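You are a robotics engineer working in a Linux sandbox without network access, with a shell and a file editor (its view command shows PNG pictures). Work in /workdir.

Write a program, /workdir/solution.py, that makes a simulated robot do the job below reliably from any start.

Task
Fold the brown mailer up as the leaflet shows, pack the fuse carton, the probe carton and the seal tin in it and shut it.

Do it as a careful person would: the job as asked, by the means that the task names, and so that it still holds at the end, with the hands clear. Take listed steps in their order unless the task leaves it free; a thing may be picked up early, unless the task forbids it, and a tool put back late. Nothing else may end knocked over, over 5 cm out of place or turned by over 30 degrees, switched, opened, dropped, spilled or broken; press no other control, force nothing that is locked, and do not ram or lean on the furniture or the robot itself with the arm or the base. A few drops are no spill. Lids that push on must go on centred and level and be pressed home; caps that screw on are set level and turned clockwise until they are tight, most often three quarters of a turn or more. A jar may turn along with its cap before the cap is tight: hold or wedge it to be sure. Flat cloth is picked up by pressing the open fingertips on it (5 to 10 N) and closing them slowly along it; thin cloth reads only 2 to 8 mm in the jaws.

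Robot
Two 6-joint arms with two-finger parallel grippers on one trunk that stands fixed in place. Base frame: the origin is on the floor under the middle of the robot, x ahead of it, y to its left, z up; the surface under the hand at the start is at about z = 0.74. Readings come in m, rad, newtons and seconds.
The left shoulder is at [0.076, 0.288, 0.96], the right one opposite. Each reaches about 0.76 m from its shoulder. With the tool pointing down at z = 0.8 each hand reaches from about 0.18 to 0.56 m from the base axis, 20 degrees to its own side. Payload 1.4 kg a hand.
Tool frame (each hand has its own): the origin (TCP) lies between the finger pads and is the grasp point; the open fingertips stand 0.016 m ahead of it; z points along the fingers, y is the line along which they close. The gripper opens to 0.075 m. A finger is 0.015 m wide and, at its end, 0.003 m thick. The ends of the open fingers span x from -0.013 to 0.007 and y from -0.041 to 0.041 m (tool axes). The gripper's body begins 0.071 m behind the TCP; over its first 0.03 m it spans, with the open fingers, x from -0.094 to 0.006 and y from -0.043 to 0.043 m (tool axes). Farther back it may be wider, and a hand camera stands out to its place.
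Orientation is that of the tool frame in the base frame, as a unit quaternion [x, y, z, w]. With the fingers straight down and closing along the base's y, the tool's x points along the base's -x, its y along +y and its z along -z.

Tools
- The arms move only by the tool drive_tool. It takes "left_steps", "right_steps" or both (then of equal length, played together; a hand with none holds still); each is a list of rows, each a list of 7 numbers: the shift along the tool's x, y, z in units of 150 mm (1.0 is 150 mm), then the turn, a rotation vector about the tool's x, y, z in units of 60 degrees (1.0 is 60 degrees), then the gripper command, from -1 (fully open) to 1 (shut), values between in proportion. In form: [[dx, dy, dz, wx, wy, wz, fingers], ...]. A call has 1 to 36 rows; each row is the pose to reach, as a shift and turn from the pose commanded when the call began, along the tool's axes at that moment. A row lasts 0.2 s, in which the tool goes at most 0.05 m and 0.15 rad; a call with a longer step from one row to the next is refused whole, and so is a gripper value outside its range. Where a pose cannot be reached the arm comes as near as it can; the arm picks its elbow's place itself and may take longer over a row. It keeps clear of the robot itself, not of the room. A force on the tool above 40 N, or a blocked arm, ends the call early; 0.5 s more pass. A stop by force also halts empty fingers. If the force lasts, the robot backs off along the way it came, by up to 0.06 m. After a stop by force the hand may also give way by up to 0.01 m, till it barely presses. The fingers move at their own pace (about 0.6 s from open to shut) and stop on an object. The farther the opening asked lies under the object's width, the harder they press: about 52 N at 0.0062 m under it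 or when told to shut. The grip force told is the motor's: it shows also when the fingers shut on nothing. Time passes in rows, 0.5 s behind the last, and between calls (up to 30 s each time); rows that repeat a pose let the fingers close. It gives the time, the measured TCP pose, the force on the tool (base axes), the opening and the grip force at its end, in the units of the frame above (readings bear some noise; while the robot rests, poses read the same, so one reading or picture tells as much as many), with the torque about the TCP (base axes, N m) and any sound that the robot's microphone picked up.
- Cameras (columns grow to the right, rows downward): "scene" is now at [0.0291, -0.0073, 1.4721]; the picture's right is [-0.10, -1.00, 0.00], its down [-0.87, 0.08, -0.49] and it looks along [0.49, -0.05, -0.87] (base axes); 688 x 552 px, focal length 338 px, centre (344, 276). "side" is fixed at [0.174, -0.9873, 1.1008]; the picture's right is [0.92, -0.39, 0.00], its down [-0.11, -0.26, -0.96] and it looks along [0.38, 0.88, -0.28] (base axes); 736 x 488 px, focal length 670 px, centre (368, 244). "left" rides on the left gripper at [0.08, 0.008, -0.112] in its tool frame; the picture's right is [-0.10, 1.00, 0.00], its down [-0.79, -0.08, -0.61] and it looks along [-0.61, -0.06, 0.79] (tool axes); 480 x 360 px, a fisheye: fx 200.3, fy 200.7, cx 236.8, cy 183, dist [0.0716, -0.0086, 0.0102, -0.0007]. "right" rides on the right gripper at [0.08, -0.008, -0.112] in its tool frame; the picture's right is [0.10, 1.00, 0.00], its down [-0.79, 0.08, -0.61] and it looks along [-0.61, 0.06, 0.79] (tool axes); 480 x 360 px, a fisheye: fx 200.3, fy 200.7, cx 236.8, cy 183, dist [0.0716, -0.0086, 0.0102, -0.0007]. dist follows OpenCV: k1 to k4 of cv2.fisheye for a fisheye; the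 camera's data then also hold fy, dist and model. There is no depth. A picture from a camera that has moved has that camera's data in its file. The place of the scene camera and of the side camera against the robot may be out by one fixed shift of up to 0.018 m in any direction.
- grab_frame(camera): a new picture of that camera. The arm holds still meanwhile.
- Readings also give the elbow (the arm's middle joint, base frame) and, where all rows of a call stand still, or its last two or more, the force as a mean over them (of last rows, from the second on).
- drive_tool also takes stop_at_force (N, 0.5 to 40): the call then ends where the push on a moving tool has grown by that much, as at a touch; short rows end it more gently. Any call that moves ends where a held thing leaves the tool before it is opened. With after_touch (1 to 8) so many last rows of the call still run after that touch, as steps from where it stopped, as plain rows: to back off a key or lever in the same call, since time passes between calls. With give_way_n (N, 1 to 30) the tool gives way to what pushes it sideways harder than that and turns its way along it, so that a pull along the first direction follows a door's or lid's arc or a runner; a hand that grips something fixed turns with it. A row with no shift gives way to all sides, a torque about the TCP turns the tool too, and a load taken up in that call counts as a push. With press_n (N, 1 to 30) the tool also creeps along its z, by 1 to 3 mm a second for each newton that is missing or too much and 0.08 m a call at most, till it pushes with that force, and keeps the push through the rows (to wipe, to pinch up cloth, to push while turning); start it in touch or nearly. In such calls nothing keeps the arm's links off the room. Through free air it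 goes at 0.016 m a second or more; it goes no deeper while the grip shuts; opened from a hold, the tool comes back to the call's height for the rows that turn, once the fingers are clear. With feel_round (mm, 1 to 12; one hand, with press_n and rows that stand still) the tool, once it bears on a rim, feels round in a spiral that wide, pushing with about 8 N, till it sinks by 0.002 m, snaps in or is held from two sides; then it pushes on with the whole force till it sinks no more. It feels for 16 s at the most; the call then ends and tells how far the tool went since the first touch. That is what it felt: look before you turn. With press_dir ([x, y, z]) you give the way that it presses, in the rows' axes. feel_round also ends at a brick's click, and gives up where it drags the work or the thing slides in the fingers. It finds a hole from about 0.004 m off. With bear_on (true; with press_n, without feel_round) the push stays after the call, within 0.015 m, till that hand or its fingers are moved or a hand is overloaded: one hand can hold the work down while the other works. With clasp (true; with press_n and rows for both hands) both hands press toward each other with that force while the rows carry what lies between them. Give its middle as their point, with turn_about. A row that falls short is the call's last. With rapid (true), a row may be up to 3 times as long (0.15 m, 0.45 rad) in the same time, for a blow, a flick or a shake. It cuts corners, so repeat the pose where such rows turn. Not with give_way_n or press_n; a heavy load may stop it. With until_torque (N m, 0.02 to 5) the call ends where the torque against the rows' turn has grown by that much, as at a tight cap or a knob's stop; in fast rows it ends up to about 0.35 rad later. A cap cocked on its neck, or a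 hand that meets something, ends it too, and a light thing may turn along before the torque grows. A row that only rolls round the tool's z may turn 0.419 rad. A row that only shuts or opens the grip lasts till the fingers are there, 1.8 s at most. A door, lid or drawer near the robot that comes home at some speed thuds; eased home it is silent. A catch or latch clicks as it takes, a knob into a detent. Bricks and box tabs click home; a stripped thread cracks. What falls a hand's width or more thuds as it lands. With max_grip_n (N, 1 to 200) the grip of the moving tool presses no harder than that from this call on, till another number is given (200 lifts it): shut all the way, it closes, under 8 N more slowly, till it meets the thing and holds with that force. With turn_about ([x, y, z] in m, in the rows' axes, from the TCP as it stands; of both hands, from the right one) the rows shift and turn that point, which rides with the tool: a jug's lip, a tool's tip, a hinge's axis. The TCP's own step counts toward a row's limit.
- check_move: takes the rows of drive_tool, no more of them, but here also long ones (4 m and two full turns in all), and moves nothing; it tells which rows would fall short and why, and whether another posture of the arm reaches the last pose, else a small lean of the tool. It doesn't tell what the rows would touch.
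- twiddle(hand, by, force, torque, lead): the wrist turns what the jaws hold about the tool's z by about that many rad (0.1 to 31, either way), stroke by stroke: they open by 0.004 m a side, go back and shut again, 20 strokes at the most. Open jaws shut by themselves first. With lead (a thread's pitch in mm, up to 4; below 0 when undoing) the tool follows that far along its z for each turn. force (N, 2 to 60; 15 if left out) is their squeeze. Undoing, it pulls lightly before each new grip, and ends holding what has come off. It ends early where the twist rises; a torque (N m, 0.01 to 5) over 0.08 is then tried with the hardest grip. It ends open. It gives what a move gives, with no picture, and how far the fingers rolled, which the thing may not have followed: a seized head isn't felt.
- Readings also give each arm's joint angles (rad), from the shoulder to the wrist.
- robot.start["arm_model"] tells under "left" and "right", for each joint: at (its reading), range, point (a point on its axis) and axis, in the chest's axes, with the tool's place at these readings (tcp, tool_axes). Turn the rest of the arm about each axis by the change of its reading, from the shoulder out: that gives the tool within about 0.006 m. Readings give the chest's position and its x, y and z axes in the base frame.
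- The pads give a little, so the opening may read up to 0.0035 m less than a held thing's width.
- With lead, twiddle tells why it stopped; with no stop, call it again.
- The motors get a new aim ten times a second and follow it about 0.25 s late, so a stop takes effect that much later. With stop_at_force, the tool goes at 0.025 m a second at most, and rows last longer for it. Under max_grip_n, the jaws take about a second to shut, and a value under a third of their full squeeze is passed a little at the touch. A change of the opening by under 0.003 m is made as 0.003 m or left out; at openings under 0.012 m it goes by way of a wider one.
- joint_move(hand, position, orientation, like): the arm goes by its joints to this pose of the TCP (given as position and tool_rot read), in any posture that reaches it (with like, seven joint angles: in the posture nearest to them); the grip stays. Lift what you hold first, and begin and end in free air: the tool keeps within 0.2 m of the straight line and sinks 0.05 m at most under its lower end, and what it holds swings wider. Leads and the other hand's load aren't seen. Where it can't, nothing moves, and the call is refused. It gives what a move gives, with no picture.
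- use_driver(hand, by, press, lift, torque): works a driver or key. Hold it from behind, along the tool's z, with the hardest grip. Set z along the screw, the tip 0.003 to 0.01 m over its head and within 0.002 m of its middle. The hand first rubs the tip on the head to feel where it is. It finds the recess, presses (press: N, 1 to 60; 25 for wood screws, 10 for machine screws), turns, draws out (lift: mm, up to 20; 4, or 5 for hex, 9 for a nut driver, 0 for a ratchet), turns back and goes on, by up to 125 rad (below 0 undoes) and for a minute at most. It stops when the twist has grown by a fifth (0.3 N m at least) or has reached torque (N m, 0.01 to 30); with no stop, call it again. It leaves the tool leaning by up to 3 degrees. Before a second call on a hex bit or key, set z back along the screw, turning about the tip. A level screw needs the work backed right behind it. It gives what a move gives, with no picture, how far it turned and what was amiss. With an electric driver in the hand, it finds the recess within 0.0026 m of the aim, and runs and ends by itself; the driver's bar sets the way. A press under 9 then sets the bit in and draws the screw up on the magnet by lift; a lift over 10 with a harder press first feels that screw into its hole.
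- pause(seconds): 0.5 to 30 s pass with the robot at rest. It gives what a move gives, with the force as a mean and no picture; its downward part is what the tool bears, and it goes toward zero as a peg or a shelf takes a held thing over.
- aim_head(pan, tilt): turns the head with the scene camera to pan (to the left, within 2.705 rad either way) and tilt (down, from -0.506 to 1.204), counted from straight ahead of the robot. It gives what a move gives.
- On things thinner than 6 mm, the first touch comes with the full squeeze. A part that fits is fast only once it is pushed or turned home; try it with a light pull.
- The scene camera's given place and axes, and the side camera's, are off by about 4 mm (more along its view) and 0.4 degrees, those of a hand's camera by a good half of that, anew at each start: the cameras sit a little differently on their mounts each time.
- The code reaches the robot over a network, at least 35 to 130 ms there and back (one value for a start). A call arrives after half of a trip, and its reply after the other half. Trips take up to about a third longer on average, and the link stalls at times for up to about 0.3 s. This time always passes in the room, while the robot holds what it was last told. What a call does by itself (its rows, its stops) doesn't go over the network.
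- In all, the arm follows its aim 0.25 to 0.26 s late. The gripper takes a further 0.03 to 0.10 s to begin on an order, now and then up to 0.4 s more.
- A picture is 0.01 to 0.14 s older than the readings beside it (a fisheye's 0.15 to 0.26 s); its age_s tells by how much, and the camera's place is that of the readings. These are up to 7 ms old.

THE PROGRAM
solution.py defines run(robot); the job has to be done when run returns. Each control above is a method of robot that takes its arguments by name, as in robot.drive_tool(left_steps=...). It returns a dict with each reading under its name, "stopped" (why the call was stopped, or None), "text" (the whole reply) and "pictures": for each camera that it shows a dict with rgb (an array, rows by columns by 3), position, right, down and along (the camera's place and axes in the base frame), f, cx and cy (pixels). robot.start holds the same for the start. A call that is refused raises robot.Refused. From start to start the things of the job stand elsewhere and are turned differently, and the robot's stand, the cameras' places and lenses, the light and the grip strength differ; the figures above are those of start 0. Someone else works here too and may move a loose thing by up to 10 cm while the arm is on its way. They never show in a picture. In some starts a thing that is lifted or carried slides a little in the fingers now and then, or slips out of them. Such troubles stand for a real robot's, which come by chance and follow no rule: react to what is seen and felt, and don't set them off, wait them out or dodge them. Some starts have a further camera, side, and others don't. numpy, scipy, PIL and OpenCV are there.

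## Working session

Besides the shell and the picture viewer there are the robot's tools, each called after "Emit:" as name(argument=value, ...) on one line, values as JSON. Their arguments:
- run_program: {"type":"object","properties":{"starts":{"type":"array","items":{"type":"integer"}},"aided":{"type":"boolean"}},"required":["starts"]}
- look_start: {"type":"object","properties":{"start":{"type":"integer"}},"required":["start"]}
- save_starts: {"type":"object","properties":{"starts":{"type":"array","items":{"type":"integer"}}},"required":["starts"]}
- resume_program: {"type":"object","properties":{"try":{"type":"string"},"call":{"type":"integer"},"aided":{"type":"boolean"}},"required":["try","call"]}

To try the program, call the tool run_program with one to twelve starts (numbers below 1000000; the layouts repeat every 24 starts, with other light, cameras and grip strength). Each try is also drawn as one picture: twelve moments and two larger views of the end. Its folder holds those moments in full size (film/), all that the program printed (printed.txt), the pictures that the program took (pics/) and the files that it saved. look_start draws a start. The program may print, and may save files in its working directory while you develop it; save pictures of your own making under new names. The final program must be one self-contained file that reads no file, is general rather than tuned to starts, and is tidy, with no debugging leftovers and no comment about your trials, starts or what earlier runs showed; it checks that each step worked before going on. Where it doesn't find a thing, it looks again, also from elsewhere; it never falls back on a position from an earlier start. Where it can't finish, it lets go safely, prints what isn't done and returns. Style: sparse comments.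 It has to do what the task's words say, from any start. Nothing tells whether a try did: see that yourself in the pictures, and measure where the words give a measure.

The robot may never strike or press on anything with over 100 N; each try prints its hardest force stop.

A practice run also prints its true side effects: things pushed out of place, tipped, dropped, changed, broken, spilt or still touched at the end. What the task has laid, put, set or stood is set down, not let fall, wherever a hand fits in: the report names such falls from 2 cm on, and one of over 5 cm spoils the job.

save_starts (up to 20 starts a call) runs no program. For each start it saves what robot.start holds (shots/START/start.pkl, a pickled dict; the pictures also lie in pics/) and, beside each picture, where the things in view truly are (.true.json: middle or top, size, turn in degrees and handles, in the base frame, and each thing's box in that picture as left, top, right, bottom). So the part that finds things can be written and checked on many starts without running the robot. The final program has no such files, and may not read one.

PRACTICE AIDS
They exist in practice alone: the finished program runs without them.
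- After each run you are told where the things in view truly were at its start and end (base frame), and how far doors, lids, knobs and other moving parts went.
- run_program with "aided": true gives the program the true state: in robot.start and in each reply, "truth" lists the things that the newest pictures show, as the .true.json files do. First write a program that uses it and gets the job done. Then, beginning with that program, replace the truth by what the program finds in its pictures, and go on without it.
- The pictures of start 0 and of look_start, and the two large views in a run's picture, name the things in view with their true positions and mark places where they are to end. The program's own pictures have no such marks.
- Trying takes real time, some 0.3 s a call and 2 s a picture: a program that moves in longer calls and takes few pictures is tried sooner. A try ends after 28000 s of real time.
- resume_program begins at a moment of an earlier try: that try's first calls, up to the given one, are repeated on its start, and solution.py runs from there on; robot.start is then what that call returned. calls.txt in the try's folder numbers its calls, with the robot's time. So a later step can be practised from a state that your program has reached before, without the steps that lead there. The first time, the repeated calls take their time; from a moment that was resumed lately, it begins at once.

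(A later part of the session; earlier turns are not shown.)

```bash
cd /workdir; cat dev/src/g_bench.py dev/src/h_fold.py
```

```text
def pointing(heading, tilt, camera):
    """Tool axes: fingers leaning from straight down toward heading by tilt, camera toward the given side."""
    return axes(unit(heading) * sind(tilt) - EZ * cosd(tilt), camera)


def fingertip(place, R, toward, width=0.0, force=(0, 0, 0)):
    """The aim that touches a place with the corner of the fingertips that leads toward a direction."""
    local = R.T @ toward
    point = vec(-2.5 + 8.5 * np.tanh(6 * local[0]), (width / 2 + 3) * np.tanh(6 * local[1]), 16)
    return aim_at(place, R, width, point, force)


def between(keys, count):
    spots = np.linspace(0, len(keys) - 1, count)
    legs = np.minimum(spots.astype(int), max(len(keys) - 2, 0))
    keys = [pose(R=R) for R in list(keys) + [keys[-1]]]
    return [blend(keys[i], keys[i + 1], t - i)[:3, :3] for i, t in zip(legs, spots)]


def swing(start, goal, pivot=(0, 0, 0), turn=None):
    """Poses on the bench from start to goal along which the pivot goes straight."""
    turn = wrap(yaw_of(goal) - yaw_of(start)) if turn is None else turn
    a, b = apply(start, pivot), apply(goal, pivot)
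    turns = [rot(EZ, yaw_of(start) + t * turn) for t in np.linspace(0, 1, 13)]
    return [pose(place - R @ vec(*pivot), R) for place, R in zip(np.linspace(a, b, 13), turns)]


def drag(step, panel, spot):
    """The bench's friction per unit of it, as force and torque, on a panel that is pressed at a spot and makes a step."""
    outline = np.array(PANELS[panel][3])
    low, high = outline.min(0), outline.max(0)
    u, v = (spot[:2] - low) / (high - low)
    corners = block(*zip(low, high), [0])
    forces = np.outer((1 - u, u), (1 - v, v)).reshape(4, 1) * [unit(way) for way in apply(step, corners) - corners]
    return np.r_[forces.sum(0)[:2], np.cross(corners, forces)[:, 2].sum()]


def pulls(spots, wrench):
    """The least forces at spots that add up to a force and torque."""
    levers = np.hstack([[(1, 0), (0, 1), (-y, x)] for x, y, _ in spots])
    return np.linalg.lstsq(levers, wrench, None)[0].reshape(-1, 2)


class Bench:
    """The robot at its bench, with what it knows of the things there."""

    def __init__(self, robot):
        self.robot = robot
        self.rig = Rig(robot)
        self.eyes = Eyes(self.rig)
        self.box, self.items = None, make_items()
        self.stand, self.limits = None, None
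        self.standing = balls(block(range(560, 700, 40), range(-700, 0, 40), range(760, 1000, 40)), 30.0)
        self.rng = np.random.default_rng(0)

    @property
    def fixtures(self):
        return np.vstack([self.standing] + [item.balls() for item in self.items if item.T is not None and not item.packed])

    def obstacles(self):
        return [self.fixtures] if self.box is None else [self.fixtures, card_balls(self.box)]

    def around(self, arm, *boxes, touched=()):
        """All that stands up from the bench and is in an arm's way."""
        partner = self.rig.other(arm).shape().balls() + (0, 0, 0, 14)
        return np.vstack([self.fixtures, partner] + [card_balls(box, touched, False) for box in boxes or [self.box]])

    def move(self, arm, *way, speed=60.0, **options):
        return self.rig.move({arm: way}, speed, **options)

    def arrive(self, arm, *way, within=12.0, **options):
        """Moves a hand and makes sure that it has ended at its aim."""
        self.move(arm, *way, **options)
        if np.linalg.norm(arm.spot(way[-1].point) - way[-1].spot()) > within:
            raise Failed(f"the {arm.name} hand is off its place")

    def travel(self, arm, goal, margin=15.0):
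        self.rig.travel(arm, goal, self.obstacles(), margin)

    def approach(self, arm, aim, back):
        """Brings a hand to just before its aim, making sure on the way that the mailer has stayed put."""
        need = min(6, self.room(arm, aim, self.standing) - 2)
        back = next((t * back for t in (1, 0.7, 0.4) if self.room(arm, aim.shifted(t * back), self.standing) > need), 0.2 * back)
        self.free(arm)
        self.travel(arm, aim.but(force=(0, 0, 0)).shifted(back))
        if not self.rig.other(arm).engaged:
            self.confirm(arm)
        arm.engaged = True
        self.arrive(arm, aim.but(force=(0, 0, 0)).shifted(3 * unit(back)), speed=50, within=16)

    def confirm(self, arm, allowed=4.0):
        shift, turn = gap(self.box.T, self.look("scene", arm.name).T)
        if max(shift, 1.6 * turn) > allowed:
            raise Moved("the mailer has moved")

    def withdraw(self, arm, by=None):
        aim = arm.aim.but(force=(0, 0, 0))
        by = -35 * aim.T[:3, 2] if by is None else by
        way = [end for end in (aim.shifted(t * by) for t in (0.3, 0.65, 1)) if arm.reaches(end)]
        self.move(arm, aim, *way, speed=80, max_grip_n=200)
        arm.engaged = False

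    def free(self, arm):
        """Takes a hand off whatever it presses on or holds."""
        if not arm.engaged:
            return
        here = Aim(arm.T, arm.aim.width, point=arm.aim.point)
        if arm.width > here.width + 1.5 or 6 < arm.width < 22:
            self.move(arm, here, here.shifted(3 * EZ).but(width=min(arm.width + 26, OPEN)), still=3)
        else:
            self.move(arm, here, speed=80, still=0)
        self.withdraw(arm, (85 if arm.aim.width > here.width else 45) * unit(EZ - here.T[:3, 2]))

    def park(self, *arms):
        arms = arms or sorted(self.rig.arms.values(), key=lambda arm: -arm.T[2, 3])
        for arm in arms:
            self.free(arm)
        for arm in arms:
            aside = Aim(pose((230, arm.side * 520, 1000), axes(-EZ, vec(-1, -arm.side * 0.7, 0))), arm.aim.width)
            if gap(arm.T, aside.T)[0] > 20:
                self.travel(arm, aside)

    def room(self, arm, aim, things):
        """How far an aim keeps from joint limits (a degree counts as 3 mm), furniture and things."""
        q = arm.chain.ik(aim.T)
        if q is None or arm.chain.slack(q) < 0 or apply(aim.T, TIP)[2] < BENCH - 2:
            return -100.0
        shape = Shape(arm.chain, q, aim.width)
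        return min(3 * arm.chain.slack(q), shape.from_furniture(tips=False), shape.from_balls(things))

    def stroke(self, arm, stations, keys, want=13.0, freedom=(1, 1, 1)):
        """Aims through the stations, each a way to place the hand and the things around it then.

        The hand turns through the key axes, which are bent as far as it takes to get room."""
        def aims(bends):
            turned = [R @ expm(np.radians(b)) for R, b in zip(keys, bends)]
            return [place(R) for (place, _), R in zip(stations, between(turned, len(stations)))]

        def score(bends, bar):
            cost, least = 0.12 * np.linalg.norm(bends), want
            for aim, (_, things) in zip(aims(bends), stations):
                least = min(least, self.room(arm, aim, things))
                if least - cost <= bar:
                    break
            return least - cost, least

        rng, bends = np.random.default_rng(1), np.zeros((len(keys), 3))
        best, least = score(bends, -np.inf)
        for i, size in enumerate(np.geomspace(20, 3, 240)):
            chosen = rng.random((len(keys), 1)) < 0.7
            if least >= want or i % 4 == 3:
                trial = bends * np.where(chosen, 1, 0.5)
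            else:
                trial = bends + chosen * size * vec(*freedom) * rng.standard_normal(bends.shape)
            result = score(trial, best) if np.any(trial != bends) else (best, least)
            if result[0] > best:
                (best, least), bends = result, trial
        self.last_room = least, np.linalg.norm(bends)
        if least < -10:
            raise Failed(f"the {arm.name} hand has no room")
        return aims(bends)

    def teaching_view(self, arm):
        """The hand's pose above the blank whose picture tells most about the arm."""
        k = 12 * HANDS.index(arm.name)
        cov = self.eyes.cov[k:k + 12, k:k + 12]
        things = np.vstack([*self.obstacles(), self.rig.other(arm).shape().balls() + (0, 0, 0, 30)])
        rim = np.vstack([apply(F, RIMS[name][1]) for name, F in self.box.frames().items()])
        best = (0, None)
        for _ in range(400):
            place = self.box.at(0, 50, 0) + self.rng.uniform((-150, -200, 70), (120, 200, 170))
            R = pointing(rot(EZ, self.rng.uniform(0, 360)) @ EX, self.rng.uniform(0, 60), self.rng.standard_normal(3))
            aim = Aim(pose(place, R), OPEN)
            sight = apply(inv(aim.T @ arm.mount), rim)
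            shown = np.mean((np.abs(sight[:, 0]) < 1.4 * sight[:, 2]) & (np.abs(sight[:, 1] + 0.3 * sight[:, 2]) < 0.8 * sight[:, 2]))
            if shown < 0.55 or arm.side * place[1] < -60 or self.room(arm, aim, things) < 40:
                continue
            q = arm.chain.ik(aim.T)
            camera = aim.T[:3, :3] @ arm.mount[:3, :3]
            A = np.hstack([arm.chain.jacobian(q, arm.mount[:3, 3])[1], block_diag(camera, camera)])
            A /= vec(1.5, 1.5, 1.5, 0.005, 0.005, 0.005)[:, None]
            gain = np.linalg.slogdet(np.eye(6) + A @ cov @ A.T)[1] * (0.5 + shown)
            best = max(best, (gain, aim), key=lambda pair: pair[0])
        return best[1]

    def calibrate(self, rounds=6):
        for _ in range(rounds):
            names = ["scene"]
            for arm in self.rig.arms.values():
                view = self.teaching_view(arm)
                if view is not None:
                    self.travel(arm, view, 30)
                    names.append(arm.name)
            fitted = self.eyes.learn([self.eyes.picture(name) for name in names], self.box)
            self.box = fitted or self.look()

    def look(self, *names, shift=8.0, loose=None, scan=None, guesses=()):
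        """Updates the mailer from new pictures; scan gives ranges for creases, guesses whole sets of angles."""
        self.pics = pics = [self.eyes.picture(name) for name in names or ["scene"]]
        scan = scan or {}
        springy = ("lid", "tuck") if self.box.angles["top-"] > 85 else ("lid", "tuck", "front", "back")
        loose = {k: 1.5 for k in springy if self.box.angles[k] > 5} | dict.fromkeys(scan, 4) | (loose or {})

        def fitted(box, slid, reach):
            for pic in pics:
                self.eyes.place(pic)
            return fit_mailer(pics, box, slid, loose, reach=reach)

        def unlikely(box):
            return mismatch(pics, box) + 0.8 * sum(abs(box.angles[k] - self.box.angles[k]) for k in CREASES)

        def scanned(box):
            box = min([box] + [box.but(angles) for angles in guesses], key=unlikely)
            for crease, (low, high) in scan.items():
                box = min((box.but({crease: a}) for a in np.arange(low, high + 1, 3.0)), key=unlikely)
            return box

        def tried(box, slid, reach):
            box = fitted(scanned(fitted(box, slid, reach)), shift, (7, 5, 3, 3, 2))
            box.mismatch, box.sight = unlikely(box), pics[0].match
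            return box

        found = [tried(scanned(self.box), shift, (10, 7, 5))]
        if found[0].match < 0.9:
            found += [tried(box, 25, (28, 20, 14, 10, 7, 5)) for box in (self.box, found[0])]
        if max(box.match for box in found) < 0.8:
            found.append(tried(relocate(pics[0], self.box), 25, (14, 10, 7, 5)))
        if max(box.sight for box in found) < 0.7 and self.box.angles["back"] < 20:
            found += [tried(self.box.but(T=blank.T), 25, (14, 10, 7, 5)) for blank in [find_blank(pics[:1])] if blank]
        best = min(found, key=lambda box: box.mismatch)
        if best.sight < 0.3:
            raise Failed("the mailer does not look as it should")
        self.box = best
        return best

    def dragging(self, arm, places, lean, camera):
        """Aims for a fingertip that goes through places, pointing away from its arm's foot."""
        outward = [unit((place - arm.chain.points[0]) * (1, 1, 0)) for place in places]
        return [fingertip(place, pointing(out, lean, rot(EZ, camera) @ -out), -EZ) for place, out in zip(places, outward)]

    def holds_for(self, boxes, arms):
        """For each arm a panel, a spot on it and a stance, such that the fingertips need little friction to slide the mailer."""
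        samples = [boxes[i] for i in np.linspace(0, len(boxes) - 1, 4).round().astype(int)]
        standing = [np.vstack([self.fixtures, card_balls(box, lying=False)]) for box in samples]
        spots = [(name, p) for name, p in PRESS_SPOTS if all(abs(self.box.angles[k]) < 3 for k in lineage(name))
                 and min(box.at(*p)[0] for box in samples) > self.limits[0][0] + 25]
        drags = np.array([[drag(inv(a.T) @ b.T, *spot) for a, b in (boxes[:2], boxes[-2:])] for spot in spots])

        @cache
        def stance(arm, i):
            for lean, camera in self.rng.permutation([(a, b) for a in (20, 35, 50) for b in (-80, 0, 80)]):
                aims = self.dragging(arm, [box.at(*spots[i][1]) for box in samples], lean, camera)
                if all(self.room(arm, aim, things) > 20 and arm.reaches(aim.shifted(40 * EZ)) for aim, things in zip(aims, standing)):
                    return lean, camera, [Shape(arm.chain, arm.chain.ik(aim.T), 0) for aim in aims]
            return None

        def cost(choice):
            places = [spots[i][1] for i in choice]
            need = max(np.linalg.norm(pulls(places, wrench), axis=1).max() for wrench in drags[list(choice)].sum(0))
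            return need + np.linalg.norm(np.mean(places, axis=0)) / 3000 - min(np.linalg.norm(places[0] - places[-1]), 300) / 2000

        for worst, choice in sorted((cost(choice), choice) for choice in permutations(range(len(spots)), len(arms)))[:2500]:
            if worst > 1.3 or not all(stance(arm, i) for arm, i in zip(arms, choice)):
                continue
            found = [stance(arm, i) for arm, i in zip(arms, choice)]
            if len(arms) == 1 or all(a.from_balls(b.balls(1)) > 35 for a, b in zip(found[0][2], found[1][2])):
                self.note(f"slide cost {worst:.2f} {[(spots[i][0], *map(int, spots[i][1][:2]), *map(int, own[:2])) for i, own in zip(choice, found)]}")
                return [(*spots[i], *own[:2]) for i, own in zip(choice, found)]
        return None

    def slide(self, poses, arms):
        """Takes the mailer through poses under pressed fingertips, if there are places on it that suit them."""
        boxes = [self.box.but(T=T) for T in poses]
        holds = self.holds_for(boxes, arms)
        if holds is None:
            return False
        steps = [inv(a) @ b for a, b in zip(poses, poses[1:])]
        forces = [pulls([hold[1] for hold in holds], sum(drag(step, *hold[:2]) for hold in holds)) for step in steps[:1] + steps]
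        ways = {}
        self.park(*[arm for arm in self.rig.arms.values() if arm not in arms[:1]])
        for k, (arm, (_, spot, lean, camera)) in enumerate(zip(arms, holds)):
            aims = self.dragging(arm, [box.at(*spot) for box in boxes], lean, camera)
            ways[arm] = [aim.but(force=8 * box.dir(*0.45 * pull[k], -1)) for aim, box, pull in zip(aims, boxes, forces)]
< truncated lines 286-312 >
...turn {name + SIDE[m]: 90.0 for name in ("outer", "top", "inner", "front_ear", "back_ear")}


class Folder(Bench):
    """The ways of holding, lifting and folding the card.

    A stance gives the hand's heading, its lean from the vertical and the side of its camera, in the mailer's
    frame; mirror is -1 where the mailer's left and right are to be swapped."""

    def axes(self, mirror, *stances):
        def way(angle):
            return self.box.dir(mirror * cosd(angle), sind(angle))

        return [pointing(way(heading), lean, way(camera)) for heading, lean, camera in stances]

    def hold(self, arm, x, y, keys, force, *shapes):
        """Presses the card onto the bench at a place, clear of the shapes that the mailer is to take."""
        place = self.box.at(x, y, 2 * HALF)
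        if arm.engaged and np.linalg.norm(arm.spot() - place) < 12:
            return
        self.park(self.rig.other(arm))
        self.free(arm)
        aim, = self.stroke(arm, [(lambda R: fingertip(place, R, -EZ), self.around(arm, *shapes))], keys, want=0)
        self.approach(arm, aim, 30 * unit(EZ - aim.T[:3, 2]))
        self.bear(arm, aim, aim.but(force=-force * EZ))

    def bear(self, arm, *way, speed=40, **options):
        """Goes through aims and presses as they say, or as hard as the arm will."""
        for share in (1, 0.85, 0.7):
            if self.move(arm, *[aim.but(force=share * aim.force) for aim in way], speed=speed, **options):
                return
            way = way[-1:]
        raise Failed(f"the {arm.name} hand cannot hold the card down")

    def brace(self, arm, push):
        """Lets the other hand, if it holds the card down, lean against a push that this one is to make."""
        holder = self.rig.other(arm)
        if holder.aim.force[2] < -5:
            self.bear(holder, holder.aim.but(force=holder.aim.force * EZ - 0.4 * push * (1, 1, 0)))

    def pry(self, arm, panel, edge, angles, push, keys):
        """Lifts a lying panel by friction: a fingertip bears on its edge and takes it up until its creases give."""
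        flat = self.box
        inward = -flat.dir(*PANELS[panel][2])
        stations = []
        for t in np.linspace(0, 1, 7) ** 1.3:
            box = flat.but({k: flat.angles[k] + t * (a - flat.angles[k]) for k, a in angles.items()})
            F = box.frames()[panel]
            force = push * min(1, 1.75 - 1.25 * t) * (-F[:3, :3] @ vec(*PANELS[panel][2], 0) + 0.25 * min(1, 2.5 * t) * F[:3, 2])
            stations.append((partial(finger, apply(F, (*edge, 0.5)), inward=inward, width=45, toward=-EZ, force=force),
                             self.around(arm, box, touched=[name for k in angles for name in offspring(k)])))
        way = self.stroke(arm, stations, keys, freedom=(0, 0.5, 0))
        first = way[0].but(force=-3 * EZ)
        self.approach(arm, first.shifted(-7 * inward), 25 * EZ)
        self.move(arm, first.shifted(-7 * inward), speed=20)
        self.brace(arm, push * inward)
        self.move(arm, first.shifted(4 * inward), first.shifted(4 * inward).but(force=4.5 * inward - 3 * EZ), speed=20)
        self.note("pry in", arm)
        miss = arm.spot() - first.spot()
        if miss @ inward < 9:
            way = [aim.shifted(miss) for aim in way]
            self.move(arm, way[0].but(force=way[0].force - 2 * EZ), *way[1:], speed=40)
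            self.note("pry up", arm)
        off = arm.aim.but(force=(0, 0, 0))
        self.move(arm, off, off.shifted(-12 * unit(arm.aim.force) + 4 * EZ), speed=50)
        self.brace(arm, np.zeros(3))
        self.withdraw(arm, 10 * EZ - 40 * inward)
        self.box = flat.but({k: max(flat.angles[k], 0.5 * (a - 18)) for k, a in angles.items()})

    def resistance(self, box, crease, panel, spot):
        """The push on a panel that keeps its crease folded as in box."""
        point, axis = crease_line(crease)
        frames = box.frames()
        normal, F = frames[panel][:3, 2], frames[crease]
        lever = cross(apply(frames[panel], (*spot, 0)) - apply(F, point), normal) @ (F[:3, :3] @ axis)
        strain = np.clip((box.angles[crease] - self.box.angles[crease]) / 28, 0, 1)
        return strain * (0.45 + 0.011 * box.angles[crease]) * crease_length(crease) / max(lever, 40) * normal

    def sweep_way(self, arm, crease, panel, spot, angles, keys, bent=None):
        """Aims for the shut fingertips that push a panel round its crease through the given angles."""
        stations = []
        for a in angles:
            box = self.box.but({crease: a} | (bent or {}))
            F, force = box.frames()[panel], self.resistance(box, crease, panel, spot)
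            stations.append((partial(fingertip, apply(F, (*spot, 0)), toward=F[:3, 2], force=force),
                             self.around(arm, box, touched=offspring(crease))))
        return self.stroke(arm, stations, keys)

    def crease(self, arm, crease, panel, spot, keys, dwell, end=LIMIT, bent=None, drag=0.0):
        """Folds a panel as far as it goes and keeps it there, so that it springs back to about upright."""
        angles = np.linspace(self.box.angles[crease] - 6, end, 12)
        way = self.sweep_way(arm, crease, panel, spot, angles, keys, bent)
        way = [aim.but(force=aim.force - drag * np.linalg.norm(aim.force) * EZ) for aim in way]
        out = unit(way[0].spot() - way[1].spot()) - way[0].T[:3, 2]
        self.approach(arm, way[0], 22 * unit(out * (1, 1, 0) + max(out[2], 0) * EZ))
        self.fold_along(arm, way, angles, crease, dwell)

    def fold_along(self, arm, way, angles, crease, dwell):
        if np.linalg.norm(way[-1].force) > 4:
            self.brace(arm, way[-4].force)
        self.move(arm, *way, way[-1].but(force=1.2 * way[-1].force), speed=60)
        self.note("creased", arm)
        for seconds in np.diff(np.r_[np.arange(0, dwell, 30), dwell]):
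            self.rig.take(self.robot.pause(seconds=float(seconds)))
        rest = 0.6 * angles[-1] - 8 + 0.9 * np.sqrt(dwell)
        back = [aim.but(force=aim.force * max(a - rest, 0) / (angles[-1] - rest))
                for aim, a in zip(way, angles) if a > rest - 22]
        self.move(arm, *back[::-1], speed=80)
        self.box = self.box.but({crease: rest})
        self.withdraw(arm)

    def get_under(self, arm, crease, panel, spot, angles, keys, bent=None, widths=36):
        """Slips the open gripper's outer finger under a raised edge; gives the aims that take it round a crease.

        Other creases bend on the way, to one angle or to one for each aim."""
        inward, stations, bent = -self.box.dir(*PANELS[panel][2]), [], bent or {}
        shares = np.minimum(1, (angles - angles[0]) / 25)
        shapes = {crease: angles} | {k: self.box.angles[k] * (1 - shares) + b * shares for k, b in bent.items()}
        for width, *shape in np.broadcast(widths, *shapes.values()):
            box = self.box.but(dict(zip(shapes, shape)))
            F = box.frames()[panel]
            force = max((self.resistance(box, k, panel, spot) for k in shapes), key=np.linalg.norm)
            place = apply(F, (*spot, 0 if stations else -10))
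            place[2] = max(place[2], BENCH + 4)
            stations.append((partial(finger, place, inward=inward, width=width, toward=F[:3, 2] - EZ, force=force),
                             self.around(arm, box, touched=offspring(crease))))
        way = self.stroke(arm, stations, keys, freedom=(0.5, 0.5, 0.5))
        outside = way[0].shifted(-26 * inward + 2 * EZ)
        self.approach(arm, outside, 25 * EZ - 10 * inward)
        self.move(arm, outside, way[0], speed=30)
        self.note("under", arm)
        return way

    def leaning(self, m, inward, rearward):
        """Axes for a hand at a side wall, its fingers tilted toward the middle and toward the lid."""
        return axes(self.box.dir(-m * np.tan(np.radians(inward)), np.tan(np.radians(rearward)), -1), self.box.dir(0, -1))

    def side_shape(self, arm, m, rise, first, second):
        """The inner wall's frame with a side folded so, and the things around the hand then."""
        outer, top, inner, *ears = rolled(m)
        box = self.box.but({outer: rise, top: first, inner: second} | {k: max(rise, self.box.angles[k]) for k in ears})
        return box.frames()[inner], self.around(arm, box, touched=rolled(m))

    def roll_way(self, arm, m):
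        """Aims with which the inner finger rolls a side's inner wall over the ears while the outer one backs the wall."""
        up, first, second = (self.box.angles[k] for k in list(rolled(m))[:3])
        course = [(up - 9, first - 3, second - 3)] + [(up + t * (88 - up), first + 20 * t, second + 12 * t) for t in np.linspace(0, 1, 4)]
        risen = min(first + second + 32, 155)
        for fold in np.linspace(risen, 180, 7)[1:]:
            top = np.interp(fold, (risen, 160, 180), (first + 20, 80, 64))
            course.append((90, top, fold - top))

        def straddle(place, backing, force, R):
            across = R[:, 1] * np.sign(R[:, 1] @ self.box.dir(m, 0))
            width = np.clip(((backing - place) @ across).max(), 0, OPEN)
            return finger(place, R, self.box.dir(m, 0), width, -EZ, force)

        stations, keys = [], []
        for rise, top, inner in course:
            (F, things), turn = self.side_shape(arm, m, rise, top, inner), rise + top + inner
            place = apply(F, (m * (INNER_X + np.interp(turn, (195, 270), (50, 42))), -8, 0))
            wall, clear = self.box.but({"outer" + SIDE[m]: rise}), np.interp(turn, (150, 180, 240), (90, 16, 0))
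            backing = [wall.on("outer" + SIDE[m], m * (FLOOR_X + h), -8, -clear) for h in (min(place[2] - BENCH, WALL), WALL + 1)]
            force = np.interp(rise - up, (0, 30), (0, 1)) * np.interp(turn, (115, 200), (1.5, 3)) * F[:3, 2]
            stations.append((partial(straddle, place, np.array(backing), force if turn < 180 else force * EZ), things))
            keys.append(self.leaning(m, np.interp(turn, (55, 143, 210, 270), (53, 27, 3, -5)), 34))
        return self.stroke(arm, stations, keys[::5], freedom=(0.3, 0.5, 0.2))

    def roll_in(self, arm, m):
        """Rolls a side's inner wall over the ears; tells whether the jaws have ended astride the wall."""
        way = self.roll_way(arm, m)
        self.approach(arm, way[0], 25 * unit(way[0].spot() - way[1].spot() + 5 * EZ))
        for part, tag in ((way[:5], "half"), (way[5:9], "more"), (way[9:], "rolled")):
            done = self.move(arm, *part, speed=40, still=2)
            self.note(tag, arm)
            if not done:
                return False
        return True

    def astride(self, arm, wall, width, force=0.0, lift=0.0):
        """The aim for jaws astride the front wall (0) or a rolled side (1 or -1), with the palm on its top."""
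        if wall:
            place, heading = (wall * (100.5 - np.clip(width, 10, 18) / 2), -22), (0, 1)
        else:
            place, heading = (-arm.side * 55, -FLOOR_Y - WALL * cosd(self.box.angles["front"])), (arm.side, 0)
        way = self.box.dir(*heading)
        return aim_at(self.box.at(*place, WALL + 4 + lift), pointing(way, 38, -way), width, PALM_EDGE, -force * self.box.dir(0.1 * wall, 0, 1))

    def hold_wall(self, arm, wall, goal=None):
        """Takes a wall in the jaws, slides the mailer to a pose if one is given, and presses it on the bench."""
        above = self.astride(arm, wall, 36.0)
        self.approach(arm, above, 55 * EZ - 30 * above.T[:3, 2])
        self.arrive(arm, self.astride(arm, wall, 0.0, 0, 3), still=5, max_grip_n=25, within=16)
        if goal is not None:
            way = []
            for T in swing(self.box.T, goal):
                self.box = self.box.but(T=T)
                way.append(self.astride(arm, wall, 0.0, 0, 3))
            self.move(arm, *way, speed=70)
        self.move(arm, self.astride(arm, wall, 0.0, 13), speed=30, still=2)

    def seat(self, arm, m):
        """With the jaws astride a rolled side, sets its tabs over their slots and presses them in with the palm.

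        The slots leave little play, and the tabs drop in only once the jaws are eased. Tells whether both clicked."""
        jaws, locked = partial(self.astride, arm, m), self.rig.clicks + 2
        self.move(arm, arm.aim.but(width=max(arm.aim.width, 27.0)), speed=30, still=2)
        self.arrive(arm, jaws(27.0, 0, 10), jaws(27.0), speed=30, within=16)
        self.note("astride", arm)
        for width in (0.0, 9.3, 9.8, 8.8, 9.3, 10.4, 8.2, 9.5):
            self.arrive(arm, jaws(17.0, 6), jaws(width, 6), speed=30, still=5, max_grip_n=200, within=16)
            self.note("shut", arm)
            if not 5 < arm.width < 14:
                raise Failed("the wall is not in the jaws")
            self.box = self.box.but(rolled(m))
            self.bear(arm, jaws(width, 30), speed=30, still=2)
            self.note("pressed", arm)
            self.bear(arm, jaws(17.0, 30), speed=30, still=4)
            self.note("eased", arm)
            if self.rig.clicks >= locked:
                return True
        return False

    def right_wall(self, arm, m, wall):
        """Draws the front or back wall upright with the shut fingers, which bear across its ear at one side."""
        ear, side, stations = wall + "_ear" + SIDE[m], 1 if wall == "back" else -1, []
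        for push, angle in zip((5, 10, 10, 10), np.linspace(min(self.box.angles[wall], 82), 90, 4)):
            box = self.box.but({wall: angle})
            place, force = box.on(ear, m * (EAR_X + 24), side * 126.5, HALF), push * box.dir(0, -0.1 * side, -1)
            stations.append((partial(aim_at, place, width=0.0, point=(6, 0, -4), force=force), self.around(arm, box, touched=[ear, wall])))
        way = self.stroke(arm, stations, self.axes(-m, (12 + 12 * side, 68, 192 + 12 * side)), want=8)
        self.approach(arm, way[0], 25 * EZ)
        self.bear(arm, *way, speed=20, still=2)
        self.move(arm, way[-1].but(force=-6 * EZ))
        self.note(wall + " drawn", arm)
        self.box = self.box.but({wall: 82})

    def grip(self, arm, force):
        self.rig.move({arm: [arm.aim.but(width=0.0)]}, speed=50, still=6, max_grip_n=force)

    def let_go(self, arm, width):
        self.rig.move({arm: [arm.aim.but(width=width)]}, speed=50, still=2, max_grip_n=200)

    def lead_by_tuck(self, arm, goal):
        """Takes the upright tuck flap in the jaws and slides the mailer to a pose by it."""
        m = arm.side
        hand = pose((-m * 62, 292, HALF), axes(vec(m * sind(57), -cosd(57), 0), vec(-m * cosd(57), -sind(57), 0)))
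        boxes = [self.box.but(T=T) for T in swing(self.box.T, goal)]
        way = [Aim(box.frames()["tuck"] @ hand, 0.0) for box in boxes]
        self.approach(arm, way[0].but(width=50.0), -55 * way[0].T[:3, 2])
        self.grip(arm, 20)
        self.move(arm, *way[1:], speed=90)
        self.box = boxes[-1]
        self.let_go(arm, 50.0)
        self.withdraw(arm, -55 * arm.aim.T[:3, 2])

    def note(self, *words):
        pass
```

```bash
cd /workdir; f() { sed -e 's/front_ear[+-]=[0-9-]*//g; s/back_ear[+-]=[0-9-]*//g; s/  */ /g' | cut -c1-330; }; for p in "3 430" "6 412" "7 464" "23 102" "3 258" "10 478"; do set -- $p; echo "=== start $1 call $2"; grep -B7 -A5 "!\[$2\]" runs/064_start$1/out.txt | f; done
```

```text
=== start 3 call 430
[422] rolled box [445, 9, 741] -88.0 0 inner+=117 outer+=90 top+=57 front=82 back=80
[424] astride r at [ 88.4 -21.6 79. ] off [-3.1 0.4 7. ] push [-0.2 2.3 -3.1] felt [ 0.7 1.7 -2.9] w 27.1
[425] astride box [445, 9, 741] -88.0 0 inner+=112 outer+=90 top+=49 front=82 back=80
[426] shut r at [ 94. -21. 75.6] off [-1.5 1. 3.6] push [-0.9 1. -8.3] felt [ 0.1 0.7 -6.7] w 8.2
[427] shut box [445, 9, 741] -88.0 0 outer+=90 inner+=123 top+=57 front=82 back=81
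[428] pressed r at [ 91. -25.7 69.1] off [-4.5 -3.7 -2.9] push [ -1.4 -0.7 -29.9] felt [ -2.1 5. -31.3] w 8.2
[429] pressed box [445, 9, 741] -88.0 0 outer+=90 inner+=121 top+=59 front=82 back=82
 ![430] stopped in row 2 (right hand): the force on the tool passed its limit at 69 N (the readings are from after the stop); the commanded pose is now the measured one
 stop right tip [472. -85. 759.] aim [471. -88. 757.] cmd [ 368. -125. 666.] q [ 35. 36. 115. -9. 110. 22.] qc [ 36. 46. 118. 2. 107. 23.] furn 42 stand 325 fix 320 other 13 felt [1. 0. 1.] ['roll', 'seat', 'bear']
[433] eased r at [ 89.7 -24.6 65.2] off [-2.3 -2.6 -6.8] push [ -0.8 -2. -21.5] felt [ -0.6 0.7 -26.4] w 15.1
[434] eased box [447, 10, 741] -88.0 0 outer+=90 inner+=104 top+=70 front=83 back=83
 ![435] stopped in row 11 (right hand): the held thing left the tool; the commanded pose is now the measured one
[438] shut r at [ 92.6 -20.7 70.3] off [-2.9 1.3 -1.7] push [ 0.5 -1.5 -4.4] felt [ 2.3 -1.3 -8. ] w 9.0
=== start 6 call 412
[404] rolled box [447, 7, 741] -89.0 0 inner+=116 outer+=90 top+=58 front=83 back=80
[406] astride r at [ 90. -21.3 76.6] off [-1.5 0.7 4.6] push [-0. 0.6 -2. ] felt [ 0.2 1.9 -2.7] w 24.6
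[407] astride box [448, 7, 741] -89.0 0 inner+=111 outer+=90 top+=52 front=83 back=81
[408] shut r at [ 95. -20.5 74.9] off [-0.5 1.5 2.9] push [-1. 0.4 -7.8] felt [ 0.1 0.5 -6.7] w 8.4
[409] shut box [448, 7, 741] -89.0 0 outer+=90 inner+=123 top+=57 front=83 back=82
[410] pressed r at [ 92.8 -24.9 69. ] off [-2.7 -2.9 -3. ] push [ -1.9 -0.8 -30.1] felt [ -2.1 4.3 -29.6] w 8.1
[411] pressed box [448, 7, 741] -89.0 0 outer+=90 inner+=121 top+=59 front=83 back=82
 ![412] stopped in row 2 (right hand): the force on the tool passed its limit at 66 N (the readings are from after the stop); the commanded pose is now the measured one
 stop right tip [472. -85. 758.] aim [470. -87. 757.] cmd [ 368. -127. 665.] q [ 34. 37. 114. -8. 111. 26.] qc [ 35. 47. 118. 4. 107. 27.] furn 42 stand 241 fix 241 other 14 felt [2. 0. 4.] ['roll', 'seat', 'bear']
[415] eased r at [ 88. -21.3 69.4] off [-4. 0.7 -2.6] push [ -1.3 -1.1 -23.2] felt [ -0.8 2.4 -26.2] w 17.1
[416] eased box [450, 8, 741] -88.0 0 outer+=90 inner+=102 top+=71 front=83 back=83
[417] shut r at [ 94.6 -20.1 70.4] off [-0.9 1.9 -1.6] push [-0.3 -1. -4.9] felt [ 0.9 -0.1 -6.6] w 9.2
[418] shut box [450, 9, 741] -88.0 0 outer+=90 inner+=111 top+=69 front=83 back=83
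=== start 7 call 464
[456] rolled box [440, -5, 741] -90.0 0 inner+=116 outer+=90 top+=59 back=80 front=82
[458] astride r at [ 88.5 -20.6 76.8] off [-3. 1.4 4.8] push [ 0.3 0.7 -1.5] felt [ 1.3 0.1 -2.3] w 27.0
[459] astride box [441, -5, 741] -90.0 0 inner+=110 outer+=90 top+=52 back=81 front=82
[460] shut r at [ 95. -20.4 74.8] off [-0.5 1.6 2.8] push [-0.9 0.3 -7.6] felt [ 0.8 -0.1 -7.5] w 8.3
[461] shut box [441, -5, 741] -90.0 0 outer+=90 inner+=122 top+=57 back=82 front=82
[462] pressed r at [ 95.5 -23.1 70.9] off [ 0. -1.1 -1.1] push [ -2.8 -0.6 -30.7] felt [ -2.1 6.3 -33.3] w 8.3
[463] pressed box [441, -5, 741] -90.0 0 outer+=90 inner+=120 top+=59 back=82 front=82
 ![464] stopped in row 2 (right hand): the force on the tool passed its limit at 70 N (the readings are from after the stop); the commanded pose is now the measured one
 stop right tip [473. -89. 758.] aim [471. -90. 757.] cmd [ 358. -147. 663.] q [ 32. 37. 115. -5. 110. 27.] qc [ 33. 47. 119. 6. 107. 28.] furn 42 stand 75 fix 75 other 14 felt [1. 1. 2.] ['roll', 'seat', 'bear']
[467] eased r at [ 90.5 -21.8 69. ] off [-1.5 0.2 -3. ] push [ -1.9 -0.9 -23.9] felt [ -1.6 2.2 -26.6] w 16.8
[468] eased box [442, -4, 741] -90.0 0 outer+=90 inner+=106 top+=67 back=83 front=83
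[469] shut r at [ 94.9 -20.4 70.5] off [-0.6 1.6 -1.5] push [ 0.1 -1.9 -4.3] felt [ 1.4 -2.5 -4.5] w 9.2
[470] shut box [442, -4, 741] -90.0 0 outer+=90 inner+=112 top+=68 back=83 front=83
=== start 23 call 102
[88] slid box [449, 43, 742] 45.0 0 
[88] slid r at [ 74.6 -134.6 0.7] off [ 3.9 -4.5 -2.4] push [ 2.1 1.8 -6.6] felt [ 2.3 1.1 -5.5] w 0.0
[89] slid box [449, 43, 742] 45.0 0 
[91] -- move the mailer
[94] fit m=1.00 s=1.00 n=184 [444.6 46.3 740. ] 48.5 | true [447, 43, 742] 48.0 
[94] -- slide cost 0.89 [('inner+', 210, 35, 20, 80), ('inner-', -210, -35, 20, 80)]
[97] fit m=1.00 s=1.00 n=282 [444.3 46.4 740. ] 48.5 | true [447, 43, 742] 48.0 
 ![102] stopped in row 22 (right hand): the force on the tool passed its limit at 40 N (the readings are from after the stop); the commanded pose is now the measured one
 stop left tip [370. 318. 743.] aim [368. 323. 744.] cmd [310. 314. 717.] q [-11. 20. 146. -9. 87. 70.] qc [-12. 22. 148. -0. 90. 68.] furn 64 stand 432 fix 43 other 262 felt [-1. 0. 2.] ['step', 'leg', 'slide_toward']
 stop right tip [545. -60. 744.] aim [543. -64. 744.] cmd [525. -63. 712.] q [ 31. 56. 77. 28. 92. -71.] qc [ 31. 59. 77. 28. 89. -72.] furn 65 stand 41 fix 41 other 252 felt [ 2. 1. -0.] ['step', 'leg', 'slide_toward']
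[103] slid l at [148.8 237. 2.5] off [0. 0. 0.] push [ 0.5 -0.4 -0.6] felt [ 0.6 -0.5 -0.4] w 0.0
[104] slid box [461, 105, 742] 96.0 0 
[104] slid r at [ -19.3 -146.5 -0.4] off [0. 0. 0.] push [-0.2 0.4 -0.4] felt [-0.3 0.5 -0.3] w 0.0
=== start 3 call 258
[243] fit m=0.97 s=0.98 n=258 [390.6 35.7 740. ] -179.3 | true [392, 38, 741] -178.0 
[248] -- turn the mailer
[250] fit m=1.00 s=1.00 n=171 [439.7 6.1 740. ] -90.1 | true [441, 11, 741] -89.0 front=13~1(nan) back=81~1(nan) lid=-1~2(nan)
== checkpoint 6 call 250 t=478
== DONE 5 turning the mailer real 661
 stroke left room 0 bend 0 [(16, 31, 167)] -> [(16, 31, 167)]
[253] fit m=0.54 s=1.00 n=252 [440.1 6.2 740. ] -90.1 | true [441, 11, 741] -89.0 
 ![258] stopped in row 5 (right hand): the force on the tool passed its limit at 40 N (the readings are from after the stop); the commanded pose is now the measured one
 stop right tip [312. -72. 754.] aim [336. -73. 752.] cmd [340. -56. 761.] q [ 58. 23. 141. -17. 114. -21.] qc [ 55. 26. 139. -21. 113. -23.] furn -3 stand 485 fix 358 other 44 felt [-1. 1. -0.] ['step', 'crease_front', 'get_under']
[260] under r at [ 69.2 -141.2 6.9] off [0. 0. 0.] push [-0.5 0.3 -0.1] felt [-0.6 0.5 0. ] w 35.4
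[261] under box [443, 10, 741] -89.0 0 back=79 front=13 lid=1 
[263] creased r at [ 80.9 -18.7 37.2] off [11.9 3.3 -1.9] push [-7. 8.1 -8.5] felt [-1.9 6.2 -6.6] w 35.0
[264] creased box [444, 10, 741] -88.0 0 back=79 front=139 lid=1 
=== start 10 call 478
[470] rolled box [438, 3, 743] -89.0 1 outer+=90 inner+=90 inner-=73 outer-=90 top-=90 top+=90 front=89
 ![471] left hand out of reach, approached as far as the arm can: row 1 (row 1: the arm can't take that pose from this posture; short by 0.0 m and 0.07 rad)
 stop left tip [439. 96. 785.] aim [435. 105. 776.] cmd [434. 96. 775.] q [ 35. 29. 116. 6. 110. 35.] qc [ 36. 31. 115. 7. 113. 32.] furn 82 stand 365 fix 235 other 44 felt [-1. 1. 0.] ['step', 'roll', 'seat']
[474] astride l at [-91.6 -26.1 69.3] off [-0.1 -4.1 -2.7] push [-2.3 -2.7 2.9] felt [ 0.2 3.7 -6.4] w 26.7
[475] astride box [439, 3, 741] -89.0 0 inner-=74 outer+=90 inner+=90 outer-=89 top+=90 top-=90 back=89
[476] shut l at [-99. -24.7 71.1] off [-3.5 -2.7 -0.9] push [-0.4 -2. -3.8] felt [ 0.2 1.7 -15.2] w 8.7
[477] shut box [439, 2, 741] -89.0 0 outer-=90 inner-=106 outer+=90 inner+=90 top-=74 top+=90 back=88
 ![478] stopped in row 13 (left hand): the force on the tool passed its limit at 40 N (the readings are from after the stop); the commanded pose is now the measured one
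 stop left tip [460. 104. 757.] aim [463. 105. 757.] cmd [353. 145. 667.] q [ 32. 34. 119. -8. 108. 29.] qc [ 33. 44. 123. 2. 106. 31.] furn 45 stand 362 fix 233 other 57 felt [-5. 2. 40.] ['roll', 'seat', 'bear']
[481] pressed l at [-93.7 -25.8 70.2] off [ 1.8 -3.8 -1.8] push [ 2.1 0.9 -26.6] felt [ 3.6 2.5 -25.8] w 8.4
[482] pressed box [440, 2, 741] -89.0 0 outer-=90 inner-=104 outer+=90 inner+=90 top-=76 top+=90 back=88
 ![483] heard: click, click
[483] eased l at [-90.8 -28. 65.9] off [ 1.2 -6. -6.1] push [ 2. 0.1 -28.9] felt [ 1.4 -0.3 -29.6] w 18.6
```

```bash
cd /workdir; for s in 13 23 1 3 5 6 10 14 21 22 20 7; do awk '/DONE 5 /{f=1} /DONE 6 /{f=0} f' runs/064_start$s/out.txt | grep "under r\|creased r\|under box\|creased box\|!\[" | cut -c1-130; done; cat dev/src/c_body.py
```

```text
[250] under r at [  72.6 -143.9    6.2] off [  3.6 -26.7   2.2] push [ -2.7  13.9 -18.6] felt [ -3.5  14.6 -19. ] w 35.7
[251] under box [434, 11, 741] -89.0 0 back=80 front=13 lid=1 back_ear-=-1 back_ear+=-1
[253] creased r at [ 75.2 -16.2  39.5] off [6.2 5.8 0.4] push [-4.1  6.7 -8.1] felt [-2.2  6.  -7.7] w 35.0
[254] creased box [435, 11, 741] -88.0 0 back=80 front_ear+=-5 front=139 back_ear+=-1 lid=1 back_ear-=-1 front_ear-=-8
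[293] under r at [  68.5 -142.6    6. ] off [ -0.5 -25.4   2. ] push [ -2.1  13.4 -17.7] felt [ -1.9  14.5 -18.4] w 37.6
[294] under box [441, 1, 741] -91.0 0 back=80 front=13 lid=1 back_ear-=-1 back_ear+=-1
[296] creased r at [ 74.6 -18.3  37.8] off [ 5.6  3.7 -1.3] push [-2.7  6.  -7.5] felt [-2.   6.5 -6.8] w 36.8
[297] creased box [442, 1, 741] -91.0 0 back=79 front_ear+=-6 front=139 back_ear+=-1 lid=1 back_ear-=-1 front_ear-=-8
[266] under r at [  70.4 -141.2    6.5] off [  1.4 -24.1   1.8] push [ -3.1  13.5 -18.8] felt [ -4.3  14.  -19.5] w 37.8
[267] under box [438, 12, 741] -89.0 0 back=81 front=14 lid=1 back_ear-=-1 back_ear+=-1
[269] creased r at [ 74.4 -18.1  40.3] off [5.4 3.9 1.2] push [-3.5  6.9 -8.1] felt [-1.9  5.9 -6.5] w 34.6
[270] creased box [439, 11, 741] -88.0 0 back=80 front_ear+=-8 front=139 back_ear+=-1 lid=1 back_ear-=-1 front_ear-=-8
   ![258] stopped in row 5 (right hand): the force on the tool passed its limit at 40 N (the readings are from after the stop); th
[260] under r at [  69.2 -141.2    6.9] off [0. 0. 0.] push [-0.5  0.3 -0.1] felt [-0.6  0.5  0. ] w 35.4
[261] under box [443, 10, 741] -89.0 0 back=79 front=13 lid=1 back_ear-=-1 back_ear+=-1
[263] creased r at [ 80.9 -18.7  37.2] off [11.9  3.3 -1.9] push [-7.   8.1 -8.5] felt [-1.9  6.2 -6.6] w 35.0
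[264] creased box [444, 10, 741] -88.0 0 back=79 front_ear+=-5 front=139 back_ear+=-1 lid=1 back_ear-=-1
[246] under r at [  68.1 -135.9    5.1] off [ -0.9 -18.7   1.1] push [ -1.7   9.4 -11.7] felt [ -1.6  10.8 -14.2] w 35.5
[247] under box [425, 4, 741] -90.0 0 back=81 front=14 lid=3 back_ear-=-1 back_ear+=-1
[249] creased r at [ 75.7 -15.6  37. ] off [ 6.7  6.4 -2.1] push [-3.2  6.  -7.2] felt [-1.6  6.4 -6.3] w 35.0
[250] creased box [427, 4, 741] -89.0 0 back=80 front_ear+=-8 front=140 back_ear+=-1 lid=3 back_ear-=-1 front_ear-=-9
[257] under r at [  75.5 -145.6    6. ] off [  6.5 -28.4   2. ] push [ -2.6  13.2 -18.7] felt [ -3.4  13.5 -17.4] w 35.6
[258] under box [446, 8, 741] -89.0 0 back=80 front_ear+=-1 front=12 lid=1 back_ear-=-1 back_ear+=-1
[260] creased r at [ 74.6 -18.   39.4] off [5.6 4.  0.3] push [-3.3  6.5 -7.9] felt [-2.7  7.2 -7.3] w 35.0
[261] creased box [446, 8, 741] -89.0 0 back=79 front_ear+=-8 front=140 back_ear+=-1 lid=1 back_ear-=-1 front_ear-=-10
[220] under r at [  70.6 -145.3    6.9] off [  1.6 -28.2   2.9] push [ -2.1  13.2 -17.7] felt [ -1.4  13.2 -17.9] w 35.7
[221] under box [432, 1, 741] -91.0 0 back=80 front=12 lid=5 back_ear-=-1 back_ear+=-1
[223] creased r at [ 72.1 -22.7  34.7] off [ 3.1 -0.7 -4.4] push [-1.7  6.4 -6.5] felt [-0.8  5.6 -6.1] w 35.4
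[224] creased box [433, 1, 741] -90.0 0 back=80 front_ear+=-3 front=136 back_ear+=-1 lid=5 back_ear-=-1 front_ear-=-3
[265] under r at [  69.4 -142.2    7.4] off [  0.4 -25.1   3.4] push [ -3.6  13.2 -19.9] felt [ -3.2  12.3 -18.5] w 35.7
[266] under box [451, 3, 741] -91.0 0 back=79 front=11 lid=1 back_ear-=-1 back_ear+=-1
[268] creased r at [ 68.  -20.9  41.7] off [-1.   1.1  2.6] push [-0.9  6.5 -7. ] felt [-0.5  5.5 -6.4] w 35.3
[269] creased box [452, 3, 741] -90.0 0 back=79 front_ear+=-7 front=138 back_ear+=-1 lid=1 back_ear-=-1 front_ear-=-7
[299] under r at [  69.3 -142.9    6.7] off [  0.3 -25.7   2.7] push [ -2.6  12.6 -17.6] felt [ -2.4  14.3 -18.1] w 35.6
[300] under box [434, -2, 741] -91.0 0 back=80 front=12 lid=1 back_ear-=-1 back_ear+=-1
[302] creased r at [ 74.6 -18.8  38.6] off [ 5.6  3.2 -0.5] push [-3.4  6.9 -7.7] felt [-1.6  5.4 -7.2] w 35.2
[303] creased box [436, -3, 741] -89.0 0 back=78 front_ear+=-7 front=138 back_ear+=-1 lid=1 back_ear-=-1 front_ear-=-7
[257] under r at [  70.9 -145.2    5.4] off [  1.9 -28.    1.4] push [ -2.2  12.9 -17.1] felt [ -1.5  13.8 -17.8] w 35.6
[258] under box [441, -4, 741] -92.0 0 back=80 front=12 lid=1 back_ear-=-1 back_ear+=-1
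[260] creased r at [ 73.6 -20.4  36.8] off [ 4.6  1.6 -2.3] push [-2.6  6.8 -6.9] felt [-0.8  6.  -7.2] w 35.1
[261] creased box [441, -4, 741] -91.0 0 back=79 front_ear+=-8 front=139 back_ear+=-1 lid=1 back_ear-=-1 front_ear-=-8
[226] under r at [  69.4 -137.9    5.8] off [  0.4 -20.8   1.8] push [ -1.4  10.1 -12.5] felt [ -2.5  11.1 -12.5] w 35.8
[227] under box [443, 4, 741] -90.0 0 back=80 front=13 lid=1 back_ear-=-1 back_ear+=-1
[229] creased r at [ 74.7 -17.4  39.2] off [5.7 4.6 0.2] push [-3.2  6.4 -7.4] felt [-1.3  7.  -6.7] w 35.0
[230] creased box [444, 3, 741] -90.0 0 back=79 front_ear+=-7 front=139 back_ear+=-1 lid=1 back_ear-=-1 front_ear-=-8
[309] under r at [  67.9 -135.8    4.9] off [ -1.1 -18.6   0.9] push [ -1.6  10.  -13.8] felt [ -2.1  10.6 -13.9] w 35.5
[310] under box [438, -4, 741] -91.0 0 back=80 front=14 lid=1 back_ear-=-1 back_ear+=-1
[312] creased r at [ 75.  -16.6  37.3] off [ 6.   5.4 -1.8] push [-3.   6.4 -7.2] felt [-1.9  7.6 -5.6] w 35.2
[313] creased box [440, -5, 741] -90.0 0 back=79 front_ear+=-10 front=140 back_ear+=-1 lid=1 back_ear-=-1 front_ear-=-10


def block(xs, ys, zs):
    return np.array([(x, y, z) for x in xs for y in ys for z in zs], float)


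def rod(a, b, radius):
    along = unit(b - a)
    u = unit(cross(along, EX if abs(along[0]) < 0.8 else EY))
    ring = [radius * (cosd(t) * u + sind(t) * cross(along, u)) for t in range(0, 360, 45)]
    return np.array([end + r for end in (a, b) for r in ring])


def faces(piece):
    return np.unique(np.round(ConvexHull(piece).equations, 4), axis=0)


def edge_points(piece, count):
    i, j = np.triu_indices(len(piece), 1)
    return np.vstack([piece] + [piece[i] + t * (piece[j] - piece[i]) for t in np.linspace(0, 1, count + 2)[1:-1]])


# Convex pieces of a gripper in its tool frame; the finger is the +y one, shut.
FINGER = np.vstack([block((-11, 6), (0, 3), [16]), block((-94, 6), (2, 23), [-58]), block((-94, 6), (2, 23), [-72])])
PALM = [block((-94, 6), (-43, 43), (-72, -100)), block((66, 105), (-22, 22), (-105, -142))]
FINGER_FACES, PALM_FACES = faces(FINGER), [faces(piece) for piece in PALM]
PLATE = block((-300, 140), (-420, 420), (800, 890))


def hand_pieces(width):
    finger = FINGER + (0, width / 2, 0)
    return [finger, finger * (1, -1, 1)] + PALM


def limbs(T, points, dirs):
    """The rest of an arm as capsules: two ends and a radius each."""
    _, shoulder, elbow, wrist, side_motor, roll = points
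    up = cross(dirs[2], unit(wrist - elbow))
    up *= np.sign(up @ (elbow - shoulder))
    inward = dirs[4] * np.sign(dirs[4] @ (roll - side_motor))
    return [
        (*apply(T, [(-15, 0, -140), (80, 0, -125)]), 11),
        (*apply(T, [(-44, 0, -115), (-44, 0, -175)]), 36),
        (side_motor + 25 * inward, side_motor - 25 * inward, 40),
        (wrist - 20 * dirs[3], wrist + 20 * dirs[3], 42),
        (wrist, side_motor, 36),
        (elbow + 55 * up, wrist, 38),
        (elbow + 55 * up, elbow, 54),
        (shoulder, elbow, 42),
    ]


def from_segment(P, a, b):
    t = np.clip((P - a) @ (b - a) / ((b - a) @ (b - a)), 0, 1)
    return np.sqrt(np.sum((P - a - t[:, None] * (b - a)) ** 2, axis=1))


def balls(points, radius):
    return np.column_stack([points, np.full(len(points), radius)])


def apart(first, second):
    return (cdist(first[:, :3], second[:, :3]) - first[:, 3:] - second[:, 3]).min()


class Shape:
    """The room that an arm takes up in one posture."""

    def __init__(self, chain, q, width):
        self.T, points, dirs = chain.links(q)
        self.width, self.limbs = width, limbs(self.T, points, dirs)

    def pieces(self):
        hand = [apply(self.T, piece) for piece in hand_pieces(self.width)]
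        return hand + [rod(a - 0.6 * r * unit(b - a), b + 0.6 * r * unit(b - a), r) for a, b, r in self.limbs]

    def balls(self, hand_count=3):
        hand = np.vstack([edge_points(piece, hand_count) for piece in hand_pieces(self.width)])
        hand = hand[np.unique(np.round(hand / 10), axis=0, return_index=True)[1]]
        rest = [balls(np.linspace(a, b, 2 + int(np.linalg.norm(b - a) / 20)), r) for a, b, r in self.limbs]
        return np.vstack([balls(apply(self.T, hand), 0)] + rest)

    def from_balls(self, things):
        if not len(things):
            return np.inf
        P, radius = things[:, :3], things[:, 3]
        least = min((from_segment(P, a, b) - radius).min() - r for a, b, r in self.limbs)
        local = (P - self.T[:3, 3]) @ self.T[:3, :3]
        near = np.sum((local - (0, 0, -65)) ** 2, axis=1) < (190 + radius) ** 2
        if near.any():
            local, radius = local[near], radius[near]
            tests = [(local, planes) for planes in PALM_FACES]
            tests += [(local * (1, s, 1) - (0, self.width / 2, 0), FINGER_FACES) for s in (1, -1)]
            least = min([least] + [((Q @ planes[:, :3].T + planes[:, 3]).max(1) - radius).min() for Q, planes in tests])
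        return least

    def from_furniture(self, tips=True):
        """Distance from the bench top and from the plate that the arms stand on."""
        hand = np.vstack(hand_pieces(self.width))
        hand = apply(self.T, hand if tips else hand[hand[:, 2] < 0])
        ends = np.array([(*p, r) for a, b, r in self.limbs[:-2] for p in (a, b)])
        things = np.vstack([balls(hand, 0), ends])
        outside = np.maximum(things[:, :3] - PLATE.max(0), PLATE.min(0) - things[:, :3])
        plate = np.linalg.norm(np.maximum(outside, 0), axis=1) - 38
        return (np.minimum(plate, things[:, 2] - BENCH) - things[:, 3]).min()


def make_skins(step):
    skins = {}
    for name, (_, _, _, outline) in PANELS.items():
        outline = np.array(outline, np.float32)
        (x0, y0), (x1, y1) = outline.min(0), outline.max(0)
        grid = [(x, y) for x in np.arange(x0, x1, step) for y in np.arange(y0, y1, step)]
        inside = [p for p in grid if cv2.pointPolygonTest(outline, tuple(map(float, p)), True) > step / 2]
        flat = np.vstack([resample(outline, step / 2)] + inside)
        skins[name] = np.column_stack([flat, np.full(len(flat), HALF)])
    return skins


SKINS = make_skins(12.0)
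PRESS_SPOTS = [(name, vec(x, y, 2 * HALF)) for name, (_, _, _, outline) in PANELS.items()
               for x in range(-210, 211, 35) for y in range(-105, 300, 35)
               if cv2.pointPolygonTest(np.array(outline, np.float32), (x, y), True) > 18]


def card_balls(box, touched=(), lying=True):
    """The mailer as balls; panels that the hand may touch count as farther off than they are."""
    parts = [balls(apply(F, SKINS[name]), -14.0 if name in touched else HALF) for name, F in box.frames().items()]
    things = np.vstack(parts)
    return things if lying else things[things[:, 2] > BENCH + 6]
```

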